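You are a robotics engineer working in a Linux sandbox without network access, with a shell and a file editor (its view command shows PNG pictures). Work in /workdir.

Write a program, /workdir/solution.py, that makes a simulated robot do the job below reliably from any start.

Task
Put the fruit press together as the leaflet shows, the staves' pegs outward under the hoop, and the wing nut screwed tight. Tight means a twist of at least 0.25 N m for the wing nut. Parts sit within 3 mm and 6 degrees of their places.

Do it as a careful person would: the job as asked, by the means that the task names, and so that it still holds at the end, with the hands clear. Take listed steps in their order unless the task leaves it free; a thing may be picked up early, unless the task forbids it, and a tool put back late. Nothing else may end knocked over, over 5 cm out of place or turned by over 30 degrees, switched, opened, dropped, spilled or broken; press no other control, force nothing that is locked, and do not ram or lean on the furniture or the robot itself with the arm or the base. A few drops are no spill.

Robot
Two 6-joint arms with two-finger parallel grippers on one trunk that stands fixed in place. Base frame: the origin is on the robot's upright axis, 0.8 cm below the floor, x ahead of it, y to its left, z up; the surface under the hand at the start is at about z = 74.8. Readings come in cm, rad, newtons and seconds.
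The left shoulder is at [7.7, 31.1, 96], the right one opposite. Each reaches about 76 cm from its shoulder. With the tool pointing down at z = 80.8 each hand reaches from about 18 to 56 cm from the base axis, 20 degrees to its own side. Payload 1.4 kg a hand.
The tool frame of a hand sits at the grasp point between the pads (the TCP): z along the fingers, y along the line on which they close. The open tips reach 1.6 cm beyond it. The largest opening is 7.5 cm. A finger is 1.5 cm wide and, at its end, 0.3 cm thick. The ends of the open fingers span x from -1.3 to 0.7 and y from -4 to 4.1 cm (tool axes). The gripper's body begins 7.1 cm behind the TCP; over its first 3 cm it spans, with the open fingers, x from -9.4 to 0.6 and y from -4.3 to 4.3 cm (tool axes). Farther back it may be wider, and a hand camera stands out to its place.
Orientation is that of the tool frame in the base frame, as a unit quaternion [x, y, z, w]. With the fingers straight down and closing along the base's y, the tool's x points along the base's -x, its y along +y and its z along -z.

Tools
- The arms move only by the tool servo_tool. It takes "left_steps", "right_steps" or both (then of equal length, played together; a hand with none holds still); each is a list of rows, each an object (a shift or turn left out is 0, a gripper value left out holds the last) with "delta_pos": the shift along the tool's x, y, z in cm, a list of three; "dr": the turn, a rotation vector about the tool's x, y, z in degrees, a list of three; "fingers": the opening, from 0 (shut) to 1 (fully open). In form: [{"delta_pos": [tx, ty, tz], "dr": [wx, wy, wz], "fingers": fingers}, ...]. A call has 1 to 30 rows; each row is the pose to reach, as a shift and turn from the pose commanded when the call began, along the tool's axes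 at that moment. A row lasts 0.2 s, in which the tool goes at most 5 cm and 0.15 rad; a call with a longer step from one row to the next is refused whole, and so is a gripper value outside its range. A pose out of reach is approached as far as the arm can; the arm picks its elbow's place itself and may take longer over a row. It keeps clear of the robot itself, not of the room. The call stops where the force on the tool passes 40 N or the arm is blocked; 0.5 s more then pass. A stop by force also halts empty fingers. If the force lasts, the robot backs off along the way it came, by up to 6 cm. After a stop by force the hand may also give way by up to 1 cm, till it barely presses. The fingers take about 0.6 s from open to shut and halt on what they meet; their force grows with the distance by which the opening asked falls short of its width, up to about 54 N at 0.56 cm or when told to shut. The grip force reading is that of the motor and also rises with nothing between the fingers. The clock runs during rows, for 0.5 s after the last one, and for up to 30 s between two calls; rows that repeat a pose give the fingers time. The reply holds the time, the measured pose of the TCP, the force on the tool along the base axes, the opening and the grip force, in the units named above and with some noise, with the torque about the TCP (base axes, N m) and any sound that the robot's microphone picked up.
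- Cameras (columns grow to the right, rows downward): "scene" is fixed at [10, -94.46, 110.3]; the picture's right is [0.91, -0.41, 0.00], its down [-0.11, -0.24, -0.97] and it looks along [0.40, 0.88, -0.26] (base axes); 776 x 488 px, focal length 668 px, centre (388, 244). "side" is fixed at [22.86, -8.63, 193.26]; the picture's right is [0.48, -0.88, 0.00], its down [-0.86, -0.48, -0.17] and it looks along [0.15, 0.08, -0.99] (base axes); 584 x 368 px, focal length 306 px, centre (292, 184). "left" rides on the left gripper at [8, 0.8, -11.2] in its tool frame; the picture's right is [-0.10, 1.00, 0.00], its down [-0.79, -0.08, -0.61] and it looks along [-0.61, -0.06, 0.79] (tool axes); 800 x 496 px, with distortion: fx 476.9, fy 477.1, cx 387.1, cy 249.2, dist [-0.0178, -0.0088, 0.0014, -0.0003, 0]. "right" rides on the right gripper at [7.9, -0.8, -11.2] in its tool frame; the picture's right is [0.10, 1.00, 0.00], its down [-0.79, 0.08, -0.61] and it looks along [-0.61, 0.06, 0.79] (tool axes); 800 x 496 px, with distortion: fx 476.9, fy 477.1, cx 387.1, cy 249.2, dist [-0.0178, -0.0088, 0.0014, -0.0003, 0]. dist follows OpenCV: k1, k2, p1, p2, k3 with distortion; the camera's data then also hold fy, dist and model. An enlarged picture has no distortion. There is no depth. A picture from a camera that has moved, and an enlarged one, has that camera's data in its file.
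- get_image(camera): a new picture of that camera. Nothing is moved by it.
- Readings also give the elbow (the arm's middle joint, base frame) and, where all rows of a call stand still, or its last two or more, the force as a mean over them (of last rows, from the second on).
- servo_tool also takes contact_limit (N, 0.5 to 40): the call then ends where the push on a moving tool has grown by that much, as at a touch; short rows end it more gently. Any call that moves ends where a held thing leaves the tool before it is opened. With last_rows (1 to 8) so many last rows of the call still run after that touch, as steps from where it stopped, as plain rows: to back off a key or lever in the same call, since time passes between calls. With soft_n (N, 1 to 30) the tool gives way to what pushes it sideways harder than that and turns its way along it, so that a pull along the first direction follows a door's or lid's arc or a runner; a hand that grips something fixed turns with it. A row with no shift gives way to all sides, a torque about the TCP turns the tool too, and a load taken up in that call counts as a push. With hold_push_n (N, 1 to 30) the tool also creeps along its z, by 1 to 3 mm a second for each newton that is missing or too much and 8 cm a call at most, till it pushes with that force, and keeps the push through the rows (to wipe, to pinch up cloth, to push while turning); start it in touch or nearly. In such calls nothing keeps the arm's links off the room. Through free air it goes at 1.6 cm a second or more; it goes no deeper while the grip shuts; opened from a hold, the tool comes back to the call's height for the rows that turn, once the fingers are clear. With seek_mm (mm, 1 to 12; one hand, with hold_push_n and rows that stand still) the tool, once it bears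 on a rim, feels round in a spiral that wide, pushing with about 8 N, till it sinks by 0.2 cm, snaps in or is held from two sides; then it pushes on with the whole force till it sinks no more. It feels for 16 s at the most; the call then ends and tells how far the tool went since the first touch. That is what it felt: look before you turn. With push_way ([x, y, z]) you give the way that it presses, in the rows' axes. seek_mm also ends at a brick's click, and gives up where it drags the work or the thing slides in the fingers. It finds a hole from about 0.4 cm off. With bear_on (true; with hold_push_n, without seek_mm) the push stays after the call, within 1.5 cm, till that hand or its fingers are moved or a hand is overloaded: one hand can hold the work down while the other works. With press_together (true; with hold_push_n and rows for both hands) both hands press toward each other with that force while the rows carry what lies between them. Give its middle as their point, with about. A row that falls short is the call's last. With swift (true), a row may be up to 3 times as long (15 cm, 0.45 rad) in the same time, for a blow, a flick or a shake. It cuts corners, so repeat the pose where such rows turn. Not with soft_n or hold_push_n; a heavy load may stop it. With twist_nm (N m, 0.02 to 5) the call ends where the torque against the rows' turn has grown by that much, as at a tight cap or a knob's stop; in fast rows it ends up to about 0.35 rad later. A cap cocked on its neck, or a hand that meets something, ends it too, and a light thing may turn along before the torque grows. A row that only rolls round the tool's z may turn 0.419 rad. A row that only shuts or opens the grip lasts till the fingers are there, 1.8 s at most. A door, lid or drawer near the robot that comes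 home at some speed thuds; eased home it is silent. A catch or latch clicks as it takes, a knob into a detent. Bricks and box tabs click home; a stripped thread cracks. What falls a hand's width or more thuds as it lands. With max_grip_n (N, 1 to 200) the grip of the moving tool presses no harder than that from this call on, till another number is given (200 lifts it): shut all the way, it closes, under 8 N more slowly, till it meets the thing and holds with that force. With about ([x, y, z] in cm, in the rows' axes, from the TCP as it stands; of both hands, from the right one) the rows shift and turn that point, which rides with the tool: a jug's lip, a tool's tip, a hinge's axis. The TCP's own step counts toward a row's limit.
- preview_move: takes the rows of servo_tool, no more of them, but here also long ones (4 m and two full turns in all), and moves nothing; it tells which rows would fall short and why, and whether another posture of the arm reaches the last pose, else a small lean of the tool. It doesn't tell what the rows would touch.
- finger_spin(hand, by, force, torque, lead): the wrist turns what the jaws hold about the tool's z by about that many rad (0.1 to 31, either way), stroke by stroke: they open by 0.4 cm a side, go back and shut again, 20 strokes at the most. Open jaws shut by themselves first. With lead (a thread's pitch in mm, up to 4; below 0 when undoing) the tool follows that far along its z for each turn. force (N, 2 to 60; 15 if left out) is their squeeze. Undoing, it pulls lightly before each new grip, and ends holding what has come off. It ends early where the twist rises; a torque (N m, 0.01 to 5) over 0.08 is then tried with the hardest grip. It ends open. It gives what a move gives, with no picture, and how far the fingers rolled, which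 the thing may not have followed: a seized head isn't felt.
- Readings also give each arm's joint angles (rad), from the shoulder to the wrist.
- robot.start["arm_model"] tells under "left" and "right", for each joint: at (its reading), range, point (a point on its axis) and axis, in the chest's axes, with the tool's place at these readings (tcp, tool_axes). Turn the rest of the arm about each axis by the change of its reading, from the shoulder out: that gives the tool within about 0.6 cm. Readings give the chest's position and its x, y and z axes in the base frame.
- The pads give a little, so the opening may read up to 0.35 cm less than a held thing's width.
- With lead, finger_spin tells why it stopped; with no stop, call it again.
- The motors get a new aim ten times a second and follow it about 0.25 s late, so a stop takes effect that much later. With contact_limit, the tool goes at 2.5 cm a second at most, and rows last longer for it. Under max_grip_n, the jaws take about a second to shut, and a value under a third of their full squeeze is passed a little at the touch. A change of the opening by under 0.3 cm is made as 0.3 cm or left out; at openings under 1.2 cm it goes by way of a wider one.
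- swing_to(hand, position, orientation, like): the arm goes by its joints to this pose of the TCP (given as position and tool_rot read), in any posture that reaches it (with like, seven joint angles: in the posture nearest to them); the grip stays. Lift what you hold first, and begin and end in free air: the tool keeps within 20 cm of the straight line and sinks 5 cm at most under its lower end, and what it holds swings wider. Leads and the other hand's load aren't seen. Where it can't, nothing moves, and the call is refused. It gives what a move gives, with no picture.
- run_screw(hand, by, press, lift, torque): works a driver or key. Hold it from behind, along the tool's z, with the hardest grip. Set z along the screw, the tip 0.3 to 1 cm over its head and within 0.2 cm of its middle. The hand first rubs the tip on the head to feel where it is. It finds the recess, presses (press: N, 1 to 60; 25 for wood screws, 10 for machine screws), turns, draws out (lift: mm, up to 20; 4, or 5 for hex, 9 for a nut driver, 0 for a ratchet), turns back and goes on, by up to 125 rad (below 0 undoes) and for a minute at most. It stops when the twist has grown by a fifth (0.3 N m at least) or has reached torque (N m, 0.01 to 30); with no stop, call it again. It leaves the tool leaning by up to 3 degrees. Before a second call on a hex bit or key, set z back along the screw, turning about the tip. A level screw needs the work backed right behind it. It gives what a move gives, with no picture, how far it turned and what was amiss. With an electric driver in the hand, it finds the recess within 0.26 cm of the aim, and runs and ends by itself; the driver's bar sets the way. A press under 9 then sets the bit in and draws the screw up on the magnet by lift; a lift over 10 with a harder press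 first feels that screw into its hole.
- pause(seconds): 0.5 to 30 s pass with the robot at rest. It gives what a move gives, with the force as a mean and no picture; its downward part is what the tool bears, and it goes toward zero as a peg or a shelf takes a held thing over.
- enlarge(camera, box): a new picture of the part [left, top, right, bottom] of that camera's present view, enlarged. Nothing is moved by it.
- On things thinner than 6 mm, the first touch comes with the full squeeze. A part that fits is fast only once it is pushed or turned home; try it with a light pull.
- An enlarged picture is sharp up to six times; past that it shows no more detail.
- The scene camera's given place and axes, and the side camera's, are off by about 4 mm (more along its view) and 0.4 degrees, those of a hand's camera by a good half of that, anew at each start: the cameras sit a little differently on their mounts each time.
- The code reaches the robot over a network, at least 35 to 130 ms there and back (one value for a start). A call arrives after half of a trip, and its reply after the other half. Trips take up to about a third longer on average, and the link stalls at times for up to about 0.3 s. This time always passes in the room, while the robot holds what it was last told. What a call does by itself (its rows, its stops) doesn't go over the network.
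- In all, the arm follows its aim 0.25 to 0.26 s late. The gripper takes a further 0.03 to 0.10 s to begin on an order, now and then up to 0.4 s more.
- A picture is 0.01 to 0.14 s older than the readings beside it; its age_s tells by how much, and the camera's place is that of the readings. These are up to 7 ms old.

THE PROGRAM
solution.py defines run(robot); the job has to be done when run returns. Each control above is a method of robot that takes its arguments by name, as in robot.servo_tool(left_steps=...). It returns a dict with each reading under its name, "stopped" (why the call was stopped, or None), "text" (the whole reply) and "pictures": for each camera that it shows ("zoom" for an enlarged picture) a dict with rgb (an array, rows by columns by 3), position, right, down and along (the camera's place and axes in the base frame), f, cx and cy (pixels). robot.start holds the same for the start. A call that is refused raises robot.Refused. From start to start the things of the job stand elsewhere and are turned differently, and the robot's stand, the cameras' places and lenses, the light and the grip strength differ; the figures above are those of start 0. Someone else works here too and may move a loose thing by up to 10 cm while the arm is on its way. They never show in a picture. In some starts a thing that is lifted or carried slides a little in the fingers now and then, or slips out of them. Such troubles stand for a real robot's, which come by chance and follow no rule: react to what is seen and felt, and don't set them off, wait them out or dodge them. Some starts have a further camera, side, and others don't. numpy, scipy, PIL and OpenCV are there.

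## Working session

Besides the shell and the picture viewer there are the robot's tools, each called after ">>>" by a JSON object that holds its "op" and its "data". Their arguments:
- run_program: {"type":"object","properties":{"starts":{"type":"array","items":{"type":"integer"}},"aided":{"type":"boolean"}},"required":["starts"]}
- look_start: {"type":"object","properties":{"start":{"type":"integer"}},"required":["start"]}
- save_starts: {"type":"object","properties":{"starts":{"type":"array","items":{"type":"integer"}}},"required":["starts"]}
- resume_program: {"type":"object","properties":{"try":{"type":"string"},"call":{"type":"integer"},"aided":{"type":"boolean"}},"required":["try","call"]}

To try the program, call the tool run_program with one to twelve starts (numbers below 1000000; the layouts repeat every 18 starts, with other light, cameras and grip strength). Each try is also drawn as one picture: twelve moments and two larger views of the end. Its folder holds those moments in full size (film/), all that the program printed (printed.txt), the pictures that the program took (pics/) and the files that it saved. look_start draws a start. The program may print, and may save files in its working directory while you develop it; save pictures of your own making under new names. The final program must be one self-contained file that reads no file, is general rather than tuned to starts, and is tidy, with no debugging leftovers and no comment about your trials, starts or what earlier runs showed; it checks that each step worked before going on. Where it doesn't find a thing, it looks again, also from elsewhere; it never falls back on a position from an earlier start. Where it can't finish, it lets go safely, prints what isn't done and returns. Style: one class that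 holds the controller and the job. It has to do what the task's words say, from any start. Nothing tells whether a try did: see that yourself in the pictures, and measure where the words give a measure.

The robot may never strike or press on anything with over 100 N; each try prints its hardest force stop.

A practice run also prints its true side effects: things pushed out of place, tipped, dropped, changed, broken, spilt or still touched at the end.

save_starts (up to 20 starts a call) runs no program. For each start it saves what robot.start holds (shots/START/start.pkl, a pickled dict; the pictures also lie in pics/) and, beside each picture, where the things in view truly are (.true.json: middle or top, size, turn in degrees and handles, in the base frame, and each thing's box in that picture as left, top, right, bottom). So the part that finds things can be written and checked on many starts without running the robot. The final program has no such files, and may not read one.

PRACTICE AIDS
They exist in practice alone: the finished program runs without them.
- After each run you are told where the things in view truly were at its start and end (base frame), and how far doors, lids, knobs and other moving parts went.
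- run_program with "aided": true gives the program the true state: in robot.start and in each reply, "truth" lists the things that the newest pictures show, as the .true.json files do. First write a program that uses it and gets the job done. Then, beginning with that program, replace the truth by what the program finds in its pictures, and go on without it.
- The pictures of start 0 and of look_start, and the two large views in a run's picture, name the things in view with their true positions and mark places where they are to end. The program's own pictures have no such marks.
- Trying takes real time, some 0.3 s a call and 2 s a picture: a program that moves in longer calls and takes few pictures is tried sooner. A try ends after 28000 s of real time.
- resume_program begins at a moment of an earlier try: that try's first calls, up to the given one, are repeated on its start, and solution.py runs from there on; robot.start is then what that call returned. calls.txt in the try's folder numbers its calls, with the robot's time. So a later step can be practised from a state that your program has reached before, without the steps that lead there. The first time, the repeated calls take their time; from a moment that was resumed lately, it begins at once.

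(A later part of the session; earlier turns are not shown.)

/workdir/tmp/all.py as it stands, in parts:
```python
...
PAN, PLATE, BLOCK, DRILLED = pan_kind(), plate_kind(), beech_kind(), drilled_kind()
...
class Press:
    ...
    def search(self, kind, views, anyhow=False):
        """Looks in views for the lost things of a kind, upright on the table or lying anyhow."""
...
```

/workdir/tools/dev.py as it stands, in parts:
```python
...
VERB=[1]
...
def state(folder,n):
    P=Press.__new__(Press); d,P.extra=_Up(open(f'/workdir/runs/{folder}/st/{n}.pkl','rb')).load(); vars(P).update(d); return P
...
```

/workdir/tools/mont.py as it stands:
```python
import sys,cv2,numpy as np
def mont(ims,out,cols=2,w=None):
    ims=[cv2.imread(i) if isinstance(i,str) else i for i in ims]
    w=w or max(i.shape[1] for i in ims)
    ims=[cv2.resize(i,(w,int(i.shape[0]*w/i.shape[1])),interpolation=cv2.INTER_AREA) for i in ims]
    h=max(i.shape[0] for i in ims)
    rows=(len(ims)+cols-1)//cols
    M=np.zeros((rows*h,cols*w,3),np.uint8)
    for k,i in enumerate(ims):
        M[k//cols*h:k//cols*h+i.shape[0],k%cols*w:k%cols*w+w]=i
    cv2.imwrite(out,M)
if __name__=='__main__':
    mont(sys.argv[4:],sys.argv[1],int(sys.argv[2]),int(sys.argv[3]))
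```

```bash
cd /workdir; grep -a -H "LOOK FOR pan" runs/*/log.txt | cut -c1-120 | head -20; ./lg 049_start3002 180 | grep -v "sweep\|  peg" | head -70
```

```text
runs/037_start108/log.txt:[662|347|280] LOOK FOR pan [37. -3. -0.] 5
runs/037_start108/log.txt:[730|377|308] LOOK FOR pan [37. -3. -0.] 2
[157|100|141] CHECKPOINT after survey 100
[157|100|141] pan [41.  5.] shift [-6. -4.  0.] 33.0 [45.]
[195|104|142] drag [('r', [41.0, 5.0], 60, 1.2), ('r', [35.0, 1.0], 60, 1.2)]
[198|105|142]   drag 9 [ 0.6 -0.1  0.1] 2 [11.5, 6.6, -9.9] 1.14
[199|106|142]   drag 9.6 [ 0.7 -0.4  0.1] 2 [10.8, 5.8, -8.6] 1.12
[201|107|142]   drag 10.2 [ 0.6 -0.4  0.1] 2 [12.6, 3.3, -8.1] 1.12
[203|108|142]   drag 10.8 [ 0.5 -0.4  0.1] 2 [13.3, 1.3, -7.5] 1.12
[205|109|142]   drag 11.4 [ 0.3 -0.2  0.1] 1 [12.9, -2.8, -6.1] 1.12
[227|120|149] pan [35.  0.] shift [0. 0. 0.] 21.0 [21.]
[227|120|149] CHECKPOINT after draw_pan_near 120
[227|120|149] CHECKPOINT before half plate 120
[227|120|149] plan half plate 5.0 [('r', [49.0, -29.0], 0, 1.4), ('r', [37.0, -0.0], 0, 1.4)]
[244|127|151]   in hand [-0.05  0.    0.06 -0.26 -0.58 -0.16]
[247|128|151] STOPPED stopped in row 8 (right hand): the held thing left the tool; the commanded pose is now the measured one [] [0.47 0.98 0.79 1.39 1.56 0.25]
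[247|128|151] SLIPPED half plate [44.7 -8.7 10.4]
[247|128|151] LOOK FOR half plate [45. -9.  3.] 0
[247|128|151] swing right
[256|137|156] CHECKPOINT look 137
[256|137|160]   found [ 42.7 -16.6   2.6] [ 0.   -0.97  0.22] [0.61 0.66]
[256|137|160] plan half plate 9.5 [('r', [34.0, -19.0], 0, 1.4), ('r', [37.0, -31.0], 0, 1.4), ('r', [37.0, -31.0], 0, 1.4), ('r', [37.0, -0.0], 0, 1.4)]
[273|143|162]   in hand [-0.08 -0.02 -0.05  0.19  0.56 -0.12]
[278|145|163]   in hand [-0.09 -0.02 -0.03  0.23  0.74 -0.12]
[286|151|164] plan half plate 5.1 [('r', [37.0, -31.0], 1, 1.4), ('r', [37.0, -0.0], 0, 1.4)]
[299|158|166]   in hand [-0.02 -0.    0.01  0.37 -0.41 -0.04]
[304|160|167]   in hand [-0.07 -0.03  0.24  0.23 -2.37 -0.17]
[316|169|170]   try 0 aim [0. 0.] hover [-0.05  0.11  1.62] -> [-0.05 -0.21  0.71 -0.05 -0.05 -0.21] [-0.6, 0.3, 1.0]
[318|170|170]   down 0 [ 0.09 -0.04 -0.06 -0.16 -0.19  0.03] [1.7, 0.4, 2.6]
[323|176|173]   LEFT half plate [ 0.09  0.06 -0.05 -0.71 -0.26  0.1 ]
[323|176|173] plan half plate 13.9 [('r', [43.0, -17.0], 37, 1.4), ('r', [35.0, -34.0], 40, 1.4), ('r', [35.0, -34.0], 10, 1.4), ('r', [33.0, 1.0], 10, 1.4)]
[336|183|174] MISSED half plate
[336|184|175] plan half plate 17.2 [('r', [43.0, -17.0], 38, 1.4), ('r', [39.0, -29.0], 40, 1.4), ('r', [39.0, -29.0], 20, 1.4), ('r', [33.0, 1.0], 20, 1.4)]
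[347|190|176] MISSED half plate
[347|191|177] plan half plate 16.3 [('r', [43.0, -17.0], 38, 1.4), ('r', [39.0, -29.0], 40, 1.4), ('r', [39.0, -29.0], 20, 1.4), ('r', [33.0, 1.0], 20, 1.4)]
[357|197|178] MISSED half plate
[357|198|179] plan half plate 17.2 [('r', [43.0, -17.0], 28, 1.4), ('r', [35.0, -34.0], 50, 1.4), ('r', [35.0, -34.0], 10, 1.4), ('r', [33.0, 1.0], 10, 1.4)]
[369|205|180] MISSED half plate
[369|206|181] plan half plate 16.4 [('r', [43.0, -17.0], 27, 1.4), ('r', [35.0, -34.0], 50, 1.4), ('r', [35.0, -34.0], 10, 1.4), ('r', [33.0, 1.0], 10, 1.4)]
[381|213|182] MISSED half plate
[381|214|183] plan half plate 19.1 [('r', [43.0, -17.0], 28, 1.4), ('r', [35.0, -34.0], 50, 1.4), ('r', [35.0, -34.0], 20, 1.4), ('r', [33.0, 1.0], 20, 1.4)]
[391|220|184] MISSED half plate
[391|221|185] plan half plate 19.9 [('l', [43.0, -17.0], 28, 1.4), ('l', [37.0, -22.0], 50, 1.4), ('r', [37.0, -22.0], 10, 1.4), ('r', [33.0, 1.0], 10, 1.4)]
[397|222|185] swing left
[415|232|186] MISSED half plate
[415|233|187] plan half plate 21.4 [('r', [43.0, -17.0], 27, 1.4), ('r', [35.0, -34.0], 50, 1.4), ('r', [35.0, -34.0], 10, 1.4), ('r', [33.0, 1.0], 10, 1.4)]
[432|240|188] MISSED half plate
[432|241|189] plan half plate 30.4 [('r', [43.0, -17.0], 28, 1.4), ('r', [35.0, -34.0], 50, 1.4), ('r', [35.0, -34.0], 10, 1.4), ('r', [33.0, 1.0], 10, 1.4)]
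[443|247|190] MISSED half plate
[443|248|191] plan half plate 26.6 [('l', [43.0, -17.0], 38, 1.4), ('l', [37.0, -20.0], 40, 1.4), ('r', [37.0, -20.0], 10, 1.4), ('r', [33.0, 1.0], 10, 1.4)]
[461|256|192] MISSED half plate
[461|257|193] plan half plate 43.6 [('l', [43.0, -17.0], 38, 1.4), ('l', [37.0, -20.0], 40, 1.4), ('r', [37.0, -20.0], 10, 1.4), ('r', [33.0, 1.0], 10, 1.4)]
[464|259|194]   refit half plate 0.53 0.55 [ 0.1  0.   0.2 -0.7  0.7 -3.2]
[477|266|194] MISSED half plate
[477|267|195] plan half plate 26.4 [('l', [43.0, -17.0], 27, 1.4), ('l', [37.0, -22.0], 50, 1.4), ('r', [37.0, -22.0], 10, 1.4), ('r', [33.0, 1.0], 10, 1.4)]
[491|274|196] MISSED half plate
[491|275|197] plan half plate 21.6 [('r', [43.0, -17.0], 27, 1.4), ('r', [34.0, -25.0], 50, 1.4), ('r', [34.0, -25.0], 0, 1.4), ('r', [33.0, 1.0], 0, 1.4)]
[509|283|198] MISSED half plate
[509|284|199] plan half plate 18.8 [('r', [43.0, -17.0], 27, 1.4), ('r', [35.0, -34.0], 50, 1.4), ('r', [35.0, -34.0], 10, 1.4), ('r', [33.0, 1.0], 10, 1.4)]
[523|292|200] MISSED half plate
[523|293|201] plan half plate 35.1 [('r', [43.0, -17.0], 37, 1.4), ('r', [34.0, -25.0], 40, 1.4), ('r', [34.0, -25.0], 0, 1.4), ('r', [33.0, 1.0], 0, 1.4)]
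[533|299|202] MISSED half plate
[533|300|203] plan half plate 25.4 [('l', [43.0, -17.0], 38, 1.4), ('l', [37.0, -20.0], 40, 1.4), ('r', [37.0, -20.0], 0, 1.4), ('r', [33.0, 1.0], 0, 1.4)]
[553|308|204] MISSED half plate
[553|309|205] plan half plate 42.1 [('l', [43.0, -17.0], 27, 1.4), ('l', [37.0, -22.0], 50, 1.4), ('r', [37.0, -22.0], 20, 1.4), ('r', [33.0, 1.0], 20, 1.4)]
[563|315|206] MISSED half plate
[563|316|207] plan half plate 38.9 [('r', [43.0, -17.0], 37, 1.4), ('r', [39.0, -29.0], 40, 1.4), ('r', [39.0, -29.0], 20, 1.4), ('r', [33.0, 1.0], 20, 1.4)]
[582|323|208] MISSED half plate
[582|324|209] plan half plate 23.2 [('r', [43.0, -17.0], 28, 1.4), ('r', [35.0, -34.0], 50, 1.4), ('r', [35.0, -34.0], 10, 1.4), ('r', [33.0, 1.0], 10, 1.4)]
[596|332|210] MISSED half plate
[596|333|211] plan half plate 29.6 [('r', [43.0, -17.0], 38, 1.4), ('r', [39.0, -29.0], 40, 1.4), ('r', [39.0, -29.0], 20, 1.4), ('r', [33.0, 1.0], 20, 1.4)]
[606|339|212] MISSED half plate
```

```bash
cd /workdir; python3 tools/mont.py tmp/a.jpg 3 620 runs/049_start3002/dbg/{152,153,154,160,174,175}.jpg; cat src/h_find.py
```

```text
    # ------------------------------------------------------------ finding

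    def prepare(self, views, *left_out):
        """Draws into views all that is known, so that a search attends to the rest."""
        known = [thing for thing in self.known()
                 if not among(thing, left_out) and not among(thing.parent, left_out)]
        for view in views:
            view.drawing = render(view, view.robot + known, blank(view))

    def laden(self, kind):
        """A kind as it now looks: the pan with the parts that ride in it."""
        riders = [part for part in self.things if part.parent is self.pan and not part.lost]
        return altered(kind, riders=riders) if kind is PAN else kind

    def likely_poses(self, kind, views, stances, count):
        """Where the colours in prepared views speak for a kind, in one of some stances."""
        top = np.nanmin([np.max([apply(stance, kind.outline)[:, 2] for stance in stances]) + 1, 16])
        volume = volume_of(kind.stuff, views, self.table > -12, top)
        return guesses_for(kind, volume, stances, count)

    def guesses(self, kind, views, frames, spread):
        """Fits of a kind that begin at some frames, each to the views that show it best."""
        guesses = []
        for frame in frames:
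            near = [guess.views for guess in guesses if apart(guess.pose, frame)[0] < 3]
            near.append(best_views(SimpleNamespace(kind=kind, pose=frame), views, 5))
            guesses.append(try_out(self.laden(kind), frame, near[0], np.diag(spread)))
        return sorted(guesses, key=lambda guess: -guess.merit)

    def search(self, kind, views, anyhow=False):
        """Looks in views for the lost things of a kind, upright on the table or lying anyhow."""
        lost = [thing for thing in self.of_kind(kind) if thing.lost]
        if not lost:
            return
        self.prepare(views)
        wanted, stances = len(lost), turned_round(kind.rests[:None if anyhow else 1], kind.size)
        guesses = self.guesses(kind, views, self.likely_poses(kind, views, stances, 3 * wanted + 6),
                               [0.7, 0.7, 0.3, 0.02, 0.02, min(0.25, 1.2 / kind.size)])
        if anyhow:
            hunches = [thing.pose @ turn(angle) for thing in lost if thing.parent
                       for angle in circle(16 if kind is NUT else 2)]
            guesses += self.guesses(kind, views, hunches, 1.5 * DROP + SHIFT * (0, 0, 0, 0, 0, 3))
            frames = self.likely_poses(kind, views, ANYHOW, 3 * wanted + 20)
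            frames += [thing.pose for thing in lost]
            guesses += [altered(guess, merit=0.85 * guess.merit)
                        for guess in self.guesses(kind, views, frames, [0.6] * 3 + [0.15] * 3)]
        for guess in sorted(guesses, key=lambda guess: -guess.merit):
            self.note("  guess", kind.name, guess.pose[:3, 3].round(1), round(heading(guess.pose[:, 0]) / DEG), guess.pose[2, :3].round(1), round(guess.support, 2), round(guess.merit, 2), guess.spread[3, 3], level=2) if lost and guess.support > 0.45 else None  # DEV
            if lost and 0.38 < guess.support < 0.7 and self.has_room(guess):
                guess = try_around(guess.kind, guess.pose, guess.views, guess.spread)
                self.note("  guess better", kind.name, guess.pose[:3, 3].round(1), round(heading(guess.pose[:, 0]) / DEG), guess.pose[2, :3].round(1), round(guess.support, 2), round(guess.merit, 2), level=2)  # DEV
            if lost and guess.support > FOUND and guess.merit > 0.08 and self.has_room(guess):
                thing = lost.pop(np.argmin([apart(thing.pose, guess.pose)[0] for thing in lost]))
                self.attach(thing, self.pan if self.in_pan(guess) else None, guess.pose,
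                            guess.spread.diagonal() / 2)
                thing.lost, thing.peg = False, 0
                thing.support = guess.support, guess.merit  # DEV
        if len(lost) < wanted:
            self.refresh()
            self.search(kind, views, anyhow)

    def doubled(self, thing):
        return any(other is not thing and not other.lost and apart(thing.pose, other.pose)[0] < 1.8
                   for other in self.of_kind(thing.kind))

    def has_room(self, guess):
        others = self.scenery(*self.arms)
        sunk = apply(guess.pose, guess.kind.outline)[:, 2].min() < -0.8
        return not (sunk or self.doubled(guess) or any(overlaps(guess, other) for other in others))

    def turns_of(self, thing, views, count):
        """Fits of a thing turned to some directions, beginning with its present one."""
        self.prepare(views, thing)
        views = best_views(thing, views, 8 // count + 5)
        spread = np.diag([0.3, 0.3, 0.2, 0.02, 0.02, 0.15])
        return [try_out(self.laden(thing.kind), thing.pose @ turn(angle), views, spread)
                for angle in circle(count)]

    def check_spout(self, views):
        """Tells from views which way the pan's spout points."""
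        pan, best = self.pan, max(self.turns_of(self.pan, views, 16), key=lambda guess: guess.merit)
        pan.local = pan.local @ turn(heading((inverse(pan.pose) @ best.pose)[:, 0]))
        self.loosen(pan, [0, 0, 0, 0, 0, 0.05])
        self.refresh()

    def check_peg(self, stave, views):
        """Weighs up on which side views show a stave's peg, and corrects its pose if need be."""
        own, other = self.turns_of(stave, views, 2)
        stave.peg = min(stave.peg, 1) + own.peg - other.peg
        self.note("  peg", round(own.peg, 2), round(other.peg, 2), round(stave.peg, 2), level=int(stave.peg > 0))  # DEV
        if stave.peg < 0:
            stave.local, stave.peg = stave.local @ turn(np.pi), -stave.peg
            self.refresh()

    def find_fingers(self, arm, view):
        """Learns from the fingers' outline how a camera sits on its hand."""
        edges = visible_edges(view, self.draw(view), arm)
        keep = ~edges.own.all(1) & (edges.points[:, 2] > -4.6)
        fit = self.match(view, arm, altered(edges, **{
            key: getattr(edges, key)[keep] for key in ("points", "across", "stuffs", "own")}))
        self.note("  fingers", arm.name, round(fit.support, 2), arm.camera.local[:3, 3].round(2), level=2)  # DEV
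        if fit.support > FOUND:
            self.learn(fit)

    def find_pan(self, view):
        """Finds the pan in a view, however far off it was thought to be. Tells if it is known."""
        pan = self.pan
        self.observe(view)
        if not pan.lost and (not pan.fit or pan.fit.support > 0.65):
            return True
        self.prepare([view], pan)
        frames = self.likely_poses(PAN, [view], turned_round(PAN.rests, 5), 9)
        guesses = self.guesses(PAN, [view], frames, [1, 1, 0.7, 0.05, 0.05, 0.25])[:2]
        guesses = [try_around(guess.kind, guess.pose, [view], guess.spread) for guess in guesses]
        guess = max(guesses, key=lambda guess: guess.merit, default=None)
        self.note("  pan guess", guess and (guess.pose[:3, 3].round(1), round(guess.support, 2)), pan.pose[:3, 3].round(1))  # DEV
        if guess and guess.support > FOUND:
            if pan.lost:
                place = pose(guess.pose[:3, 3] * (1, 1, 0))
                self.attach(pan, None, place, [3, 3, 0.01, 0.001, 0.001, 0])
                pan.lost = False
            self.take_over(view, guess.pose)
            self.observe(view)
        return not pan.lost

    def take_over(self, view, frame):
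        """Learns that a view shows the pan at frame: the camera is off, or the pan has moved."""
        pan, rough = self.pan, np.diag([4.0] * 3 + [0] * 3)
        step = np.r_[frame[:3, 3] - pan.pose[:3, 3], 0, 0, 0]
        doubt, _ = self.against(pan, view.camera)
        if step @ np.linalg.solve(np.eye(6) + rough @ doubt, rough @ step) > 12:
            self.loosen(pan, [5, 5, 0, 0, 0, 0])
        pan.local = pan.local @ turn((heading((inverse(pan.pose) @ frame)[:, 0]) + np.pi / 8)
                                     % (np.pi / 4) - np.pi / 8)
        self.loosen(pan, [0, 0, 0, 0, 0, 0.15])
        doubt, ties = self.against(pan, view.camera)
        self.learn(SimpleNamespace(information=rough, pull=rough @ step, doubt=doubt, ties=ties))

    def pan_moved(self):
        """Follows the pan with the cameras in the room. Tells whether it has been moved."""
        place = self.pan.pose
        for view in self.from_outside([place[:3, 3]]):
            self.find_pan(view)
        return apart(self.pan.pose, place)[0] > 1.5

    def circle_round(self, arm, point, count):
        """Views of a point from several postures, one after the other."""
        self.park(self.other(arm))
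        earlier = []
        for _ in range(count):
            yield self.look(arm, point, earlier)
            earlier.append(arm.joints)

    def sweep(self, arm, earlier=()):
        """Views of an arm's half of the table, each of what the views before it show least."""
        self.park(self.other(arm))
        spots = SPOTS + 4 * UP
        ahead, aside, _ = np.moveaxis(spots - self.middle, -1, 0)
        wanted = (np.abs(ahead + 2) < 24) & (np.abs(arm.side * aside + 30) < 30)
        wanted = 4.0 * wanted * (spots[..., 0] > 16)
        for _ in range(12):
            self.prepare(earlier)
            wanted = np.maximum(wanted - sum(in_sight(view, spots)[1] for view in earlier), 0)
            lack = ndimage.gaussian_filter(wanted ** 2, 6 / CELL, mode="constant")
            if lack.max() < 0.5:
                break
            spot = spots.reshape(-1, 3)[lack.argmax()]
            wanted -= 0.5 * (length(spots - spot) < 8)
            earlier = [self.look(arm, spot + self.chance.uniform(-2, 2, 3), [arm.joints])]
            self.note("  sweep", arm.name, spot[:2].round(), lack.max().round(1), level=2)  # DEV
            yield from earlier

    def from_outside(self, points):
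        """Views of points by the cameras that stand in the room."""
        for name in sorted(self.cameras.keys() - {arm.name for arm in self.arms}):
            yield from filter(None, (self.close_up(name, point, 32) for point in points))

    def observed(self, views):
        result = []
        for view in views:
            self.observe(view)
            result.append(view)
        return result

    def review(self, views):
        """Goes over views again, for the sake of the things that were found in them."""
        now = self.reply
        for view in views:
            self.read(view.reply)
            self.observe(view)
        self.read(now)

    def overview(self):
        for arm in self.arms:
            self.park(arm)
        return self.observed(self.from_outside([self.middle + (0, y, 4) for y in (0, -32, 32)]))

    def survey(self):
        """Learns the arms' errors on the pan, then finds all other things."""
        pan, start = self.pan, self.robot.start["pictures"]
        for arm in self.arms:
            self.find_fingers(arm, self.view_of(arm.name, start[arm.name]))
        first = (self.view_of(name, start[name]) for name in ("scene", "side") if name in start)
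        if not any(map(self.find_pan, itertools.chain(first, *map(self.sweep, self.arms)))):
            raise Stuck("the pan can't be found")
        self.middle, views = pan.pose[:3, 3], []
        self.space = self.middle + FIRST_SPACE
        for arm in self.arms[::-1]:
            for view in self.circle_round(arm, apply(pan.pose, UP * 4), 5):
                if self.pan_moved():
                    views.clear()
                self.find_fingers(arm, view)
                self.find_pan(view)
                if not views:
                    self.check_spout([view])
                views.append(view)
        for arm in self.arms:
            views += self.observed(self.sweep(arm, views))
        views += self.overview()
        self.check_spout(views)
        self.review(views)
        self.prepare(views)
        self.table = table_top(views)
        self.keep("survey", views)  # DEV
        for kind in (RACK, LEAFLET, STAVE, DRILLED, BLOCK, PLATE, HOOP, DISC, NUT, RACK):
            self.search(kind, views)
        self.review(views)
        for stave in self.of_kind(STAVE):
            self.check_peg(stave, views)
        edges = SPOTS[0, self.table[cell_of(self.middle)[0]] > -1, 1]
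        self.space[0, 1:] = min(self.space[0, 1], *edges), -0.4
        self.space[1, 1] = max(self.space[1, 1], *edges)

    def find_lost(self):
        """Finds the parts that aren't where they were thought. Tells whether there were any."""
        parts = [thing for thing in self.things if len(thing.kind.grips.gaps)]
        for part in parts:
            steady = part.parent is None or part.parent is self.pan and not self.pan.unseen
            part.lost |= steady and (part.unseen > 1 + bool(part.parent) or self.doubled(part))
        lost = [part for part in parts if part.lost]
        for part in lost:
            if part.lost:
                self.find_again(part)
        return bool(lost)

    def find_again(self, thing):
        """Looks for a lost part around its last place, then from elsewhere and all over."""
        kind, arm = thing.kind, self.nearer_arm(thing.pose)
        point, views = thing.pose[:3, 3] * (1, 1, 0.3), []
        self.note("LOOK FOR", kind.name, point.round(), thing.unseen, level=0)  # DEV
        tours = [self.circle_round(arm, point, 3), self.circle_round(self.other(arm), point, 2)]
        for tour in tours * bool(point.any()) + [self.sweep(arm), self.sweep(self.other(arm))]:
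            views += self.observed(tour) + self.observed(self.from_outside([point]))
            self.keep("look", views)  # DEV
            sought = [part for part in self.of_kind(kind) if part.lost]
            self.search(kind, views, anyhow=kind is not PAN)
            for part in sought:
                if not part.lost:
                    self.review(best_views(part, views, 4))
                    if kind is STAVE:
                        self.check_peg(part, views)
                    elif kind is PAN:
                        self.check_spout(views)
            if not thing.lost:
                self.note("  found", thing.pose[:3, 3].round(1), thing.pose[2, :3].round(2), np.round(thing.support, 2), level=0)  # DEV
                return
        raise Stuck(f"a {kind.name} can't be found")
```

View /workdir/tmp/a.jpg

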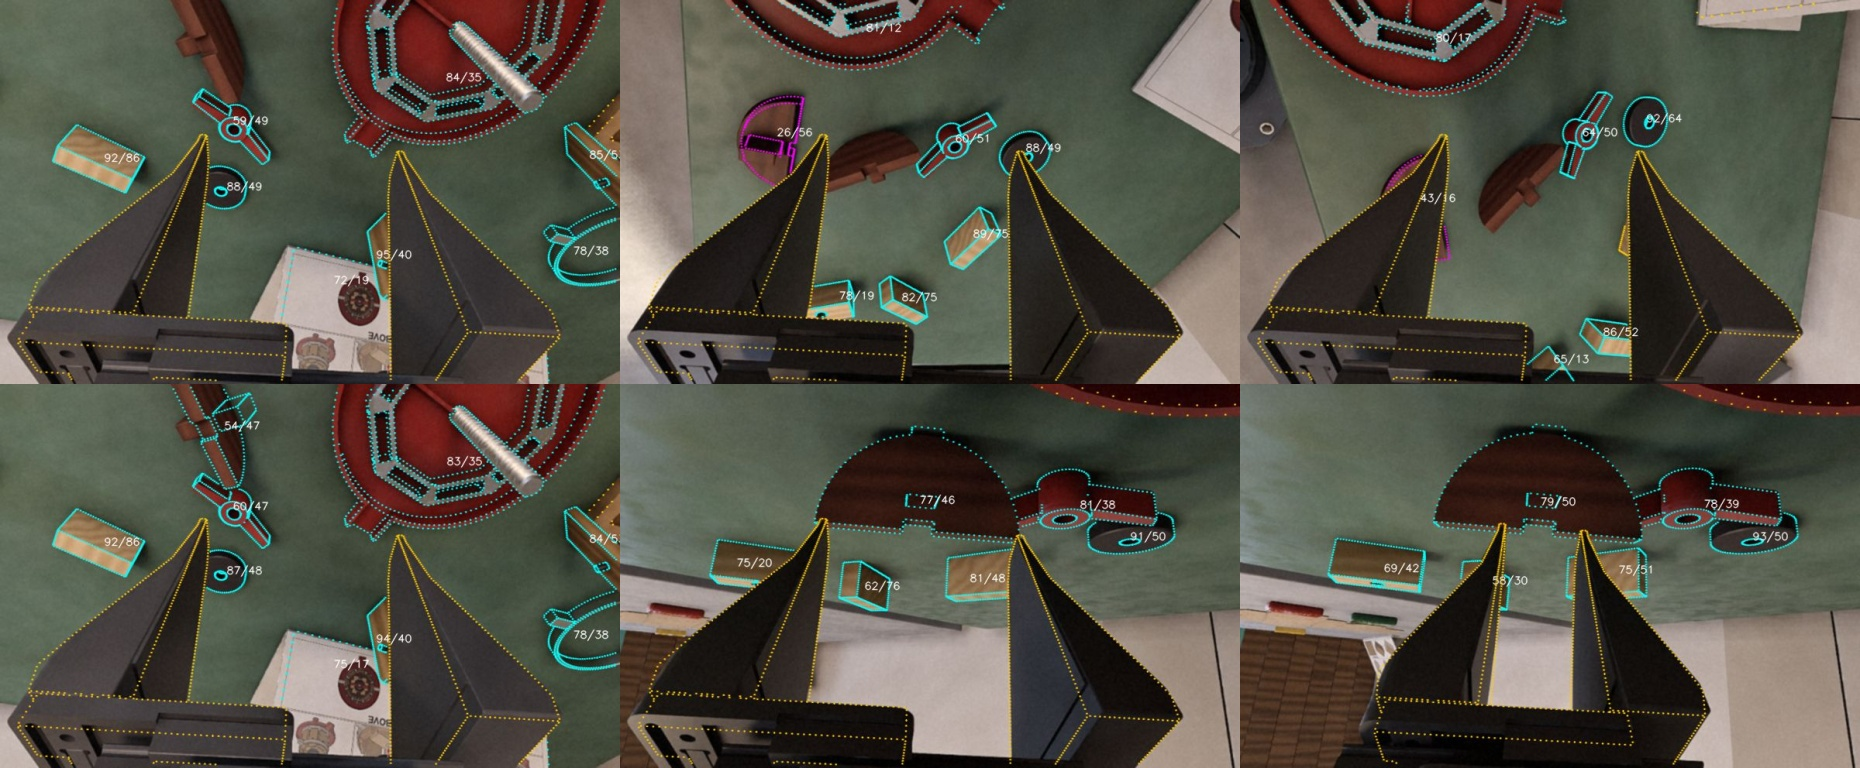

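```bash
cd /workdir; sed -n '/^def try_out/,$p' src/d_vision.py; grep -n "^def \|^[A-Z_]* = " src/d_vision.py; cat > exp/t3002.py <<'E'
from dev import *
P=state('049_start3002',137); views=P.extra
if isinstance(views,tuple): views=views[0]
VERB[0]=2
print(len(views),[ (r[2,:3].round(2),r[2,3].round(2)) for r in PLATE.rests])
t=time.time()
P.search(PLATE,views,True)
print(time.time()-t)
E
./py exp/t3002.py
```

```text
def try_out(kind, frame, views, spread):
    """Fits a guess to views. Its merit grows with all that the views confirm of it."""
    guess = SimpleNamespace(kind=kind, pose=frame, views=views, spread=spread)
    wobble = np.diag([0.2] * 3 + [0.005] * 3) ** 2
    for scale in (1, 0.6, 0.3):
        doubt, results = spread @ spread.T * scale ** 2, [(0, 1e-3, 0)]
        for view in (cropped(view, guess) for view in views):
            riders = [altered(rider, pose=guess.pose @ rider.local) for rider in kind.riders]
            drawing = render(view, [guess] + riders, view.drawing)
            edges = visible_edges(view, drawing, guess)
            if len(edges.points) > 20:
                fit = fit_edges(view, guess.pose, edges, doubt + wobble)
                gain = doubt @ inverse(np.eye(6) + fit.information @ (doubt + wobble))
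                guess.pose = nudged(guess.pose, gain @ fit.pull)
                doubt = doubt - gain @ fit.information @ doubt
                covered = drawing.owners[drawing.face_at[::2, ::2]] == id(guess)
                colour = evidence(view, kind.stuff)[covered].sum() / (covered.sum() + 1)
                results.append((fit.support + 0.3 * min(colour - 0.3, 0), fit.weight, fit.peg))
        supports, weights, pegs = np.transpose(results)
        guess.peg = pegs @ (supports > FOUND)
        guess.pegs = pegs[1:] * (supports[1:] > FOUND)  # DEV
        guess.support = np.average(supports, weights=weights)
        guess.merit = (supports - 0.35) @ weights
        if guess.support < 0.5 - 0.2 * scale:
            break
    return guess


def try_around(kind, frame, views, spread):
    """The best of some fits that begin around a frame."""
    return max((try_out(kind, nudged(frame, spread @ step), views, 0.6 * spread)
                for step in GUESSES[:12]), key=lambda guess: guess.merit)


def overlaps(thing, other):
    """Tells whether a thing would lie in another one. The fixed things have hollows."""
    points = apply(inverse(other.pose) @ thing.pose, thing.kind.outline - 0.4 * thing.kind.outward)
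    return (distance_to(other.kind.blocks, points) < 0).mean() > (0.02 if other.kind.mass else 0.3)


def turned_round(rests, size):
    return [turn(angle) @ rest for rest in rests for angle in circle(int(5 * min(size, 18)))]


4:LOOKS = np.array([
17:TONE_AXES = np.array([[1 / 3, 1, 0], [1 / 3, -1, -1], [1 / 3, 0, 1]], np.float32)
18:GREEN = np.array([0, -1, -0.7])
19:GUESSES = np.vstack([np.zeros(6), np.random.default_rng(0).normal(size=(700, 6))])
22:def tones(colours):
27:def likeness(tone, stuff):
33:def greenest(image):
39:def table_tone(image, green):
46:def camera_pose(picture):
51:def make_view(picture):
65:def altered(thing, /, **changes):
69:def project(view, points):
75:def inside(view, pixels, margin=0):
79:def pick_pixels(image, pixels):
85:def cropped(view, thing):
96:def blank(view):
102:def render(view, things, under):
139:def visible_edges(view, drawing, thing):
164:def find_steps(view, edges, pixels, reach):
184:def fit_edges(view, frame, edges, doubt):
225:def in_sight(view, points):
233:def evidence(view, stuff):
243:CELL = 0.6
245:SPOTS = CORNER + CELL * np.moveaxis(np.indices((*CELLS[:2], 1)), 0, -1)[:, :, 0]
246:ANYHOW = [pose((0, 0, np.nan), matrix) for matrix in Rotation.random(1200, 0).as_matrix()]
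249:def cell_of(points):
254:def table_top(views):
268:def volume_of(stuff, views, region, top):
288:def guesses_for(kind, volume, stances, count):
321:def best_views(thing, views, count):
329:def try_out(kind, frame, views, spread):
357:def try_around(kind, frame, views, spread):
363:def overlaps(thing, other):
369:def turned_round(rests, size):
5 [(array([0., 0., 1.]), np.float64(0.92)), (array([ 0.  ,  0.89, -0.46]), np.float64(2.02)), (array([0., 1., 0.]), np.float64(2.05)), (array([ 0.,  0., -1.]), np.float64(2.59)), (array([ 0.46,  0.  , -0.89]), np.float64(2.61)), (array([-0.46,  0.  , -0.89]), np.float64(2.61))]
  guess half plate [ 42.7 -16.6   2.6] 41 [ 0.  -1.   0.2] 0.61 0.54 0.15
  guess better half plate [ 42.7 -16.6   2.5] 41 [ 0.  -1.   0.2] 0.61 0.66
4.337867736816406
```

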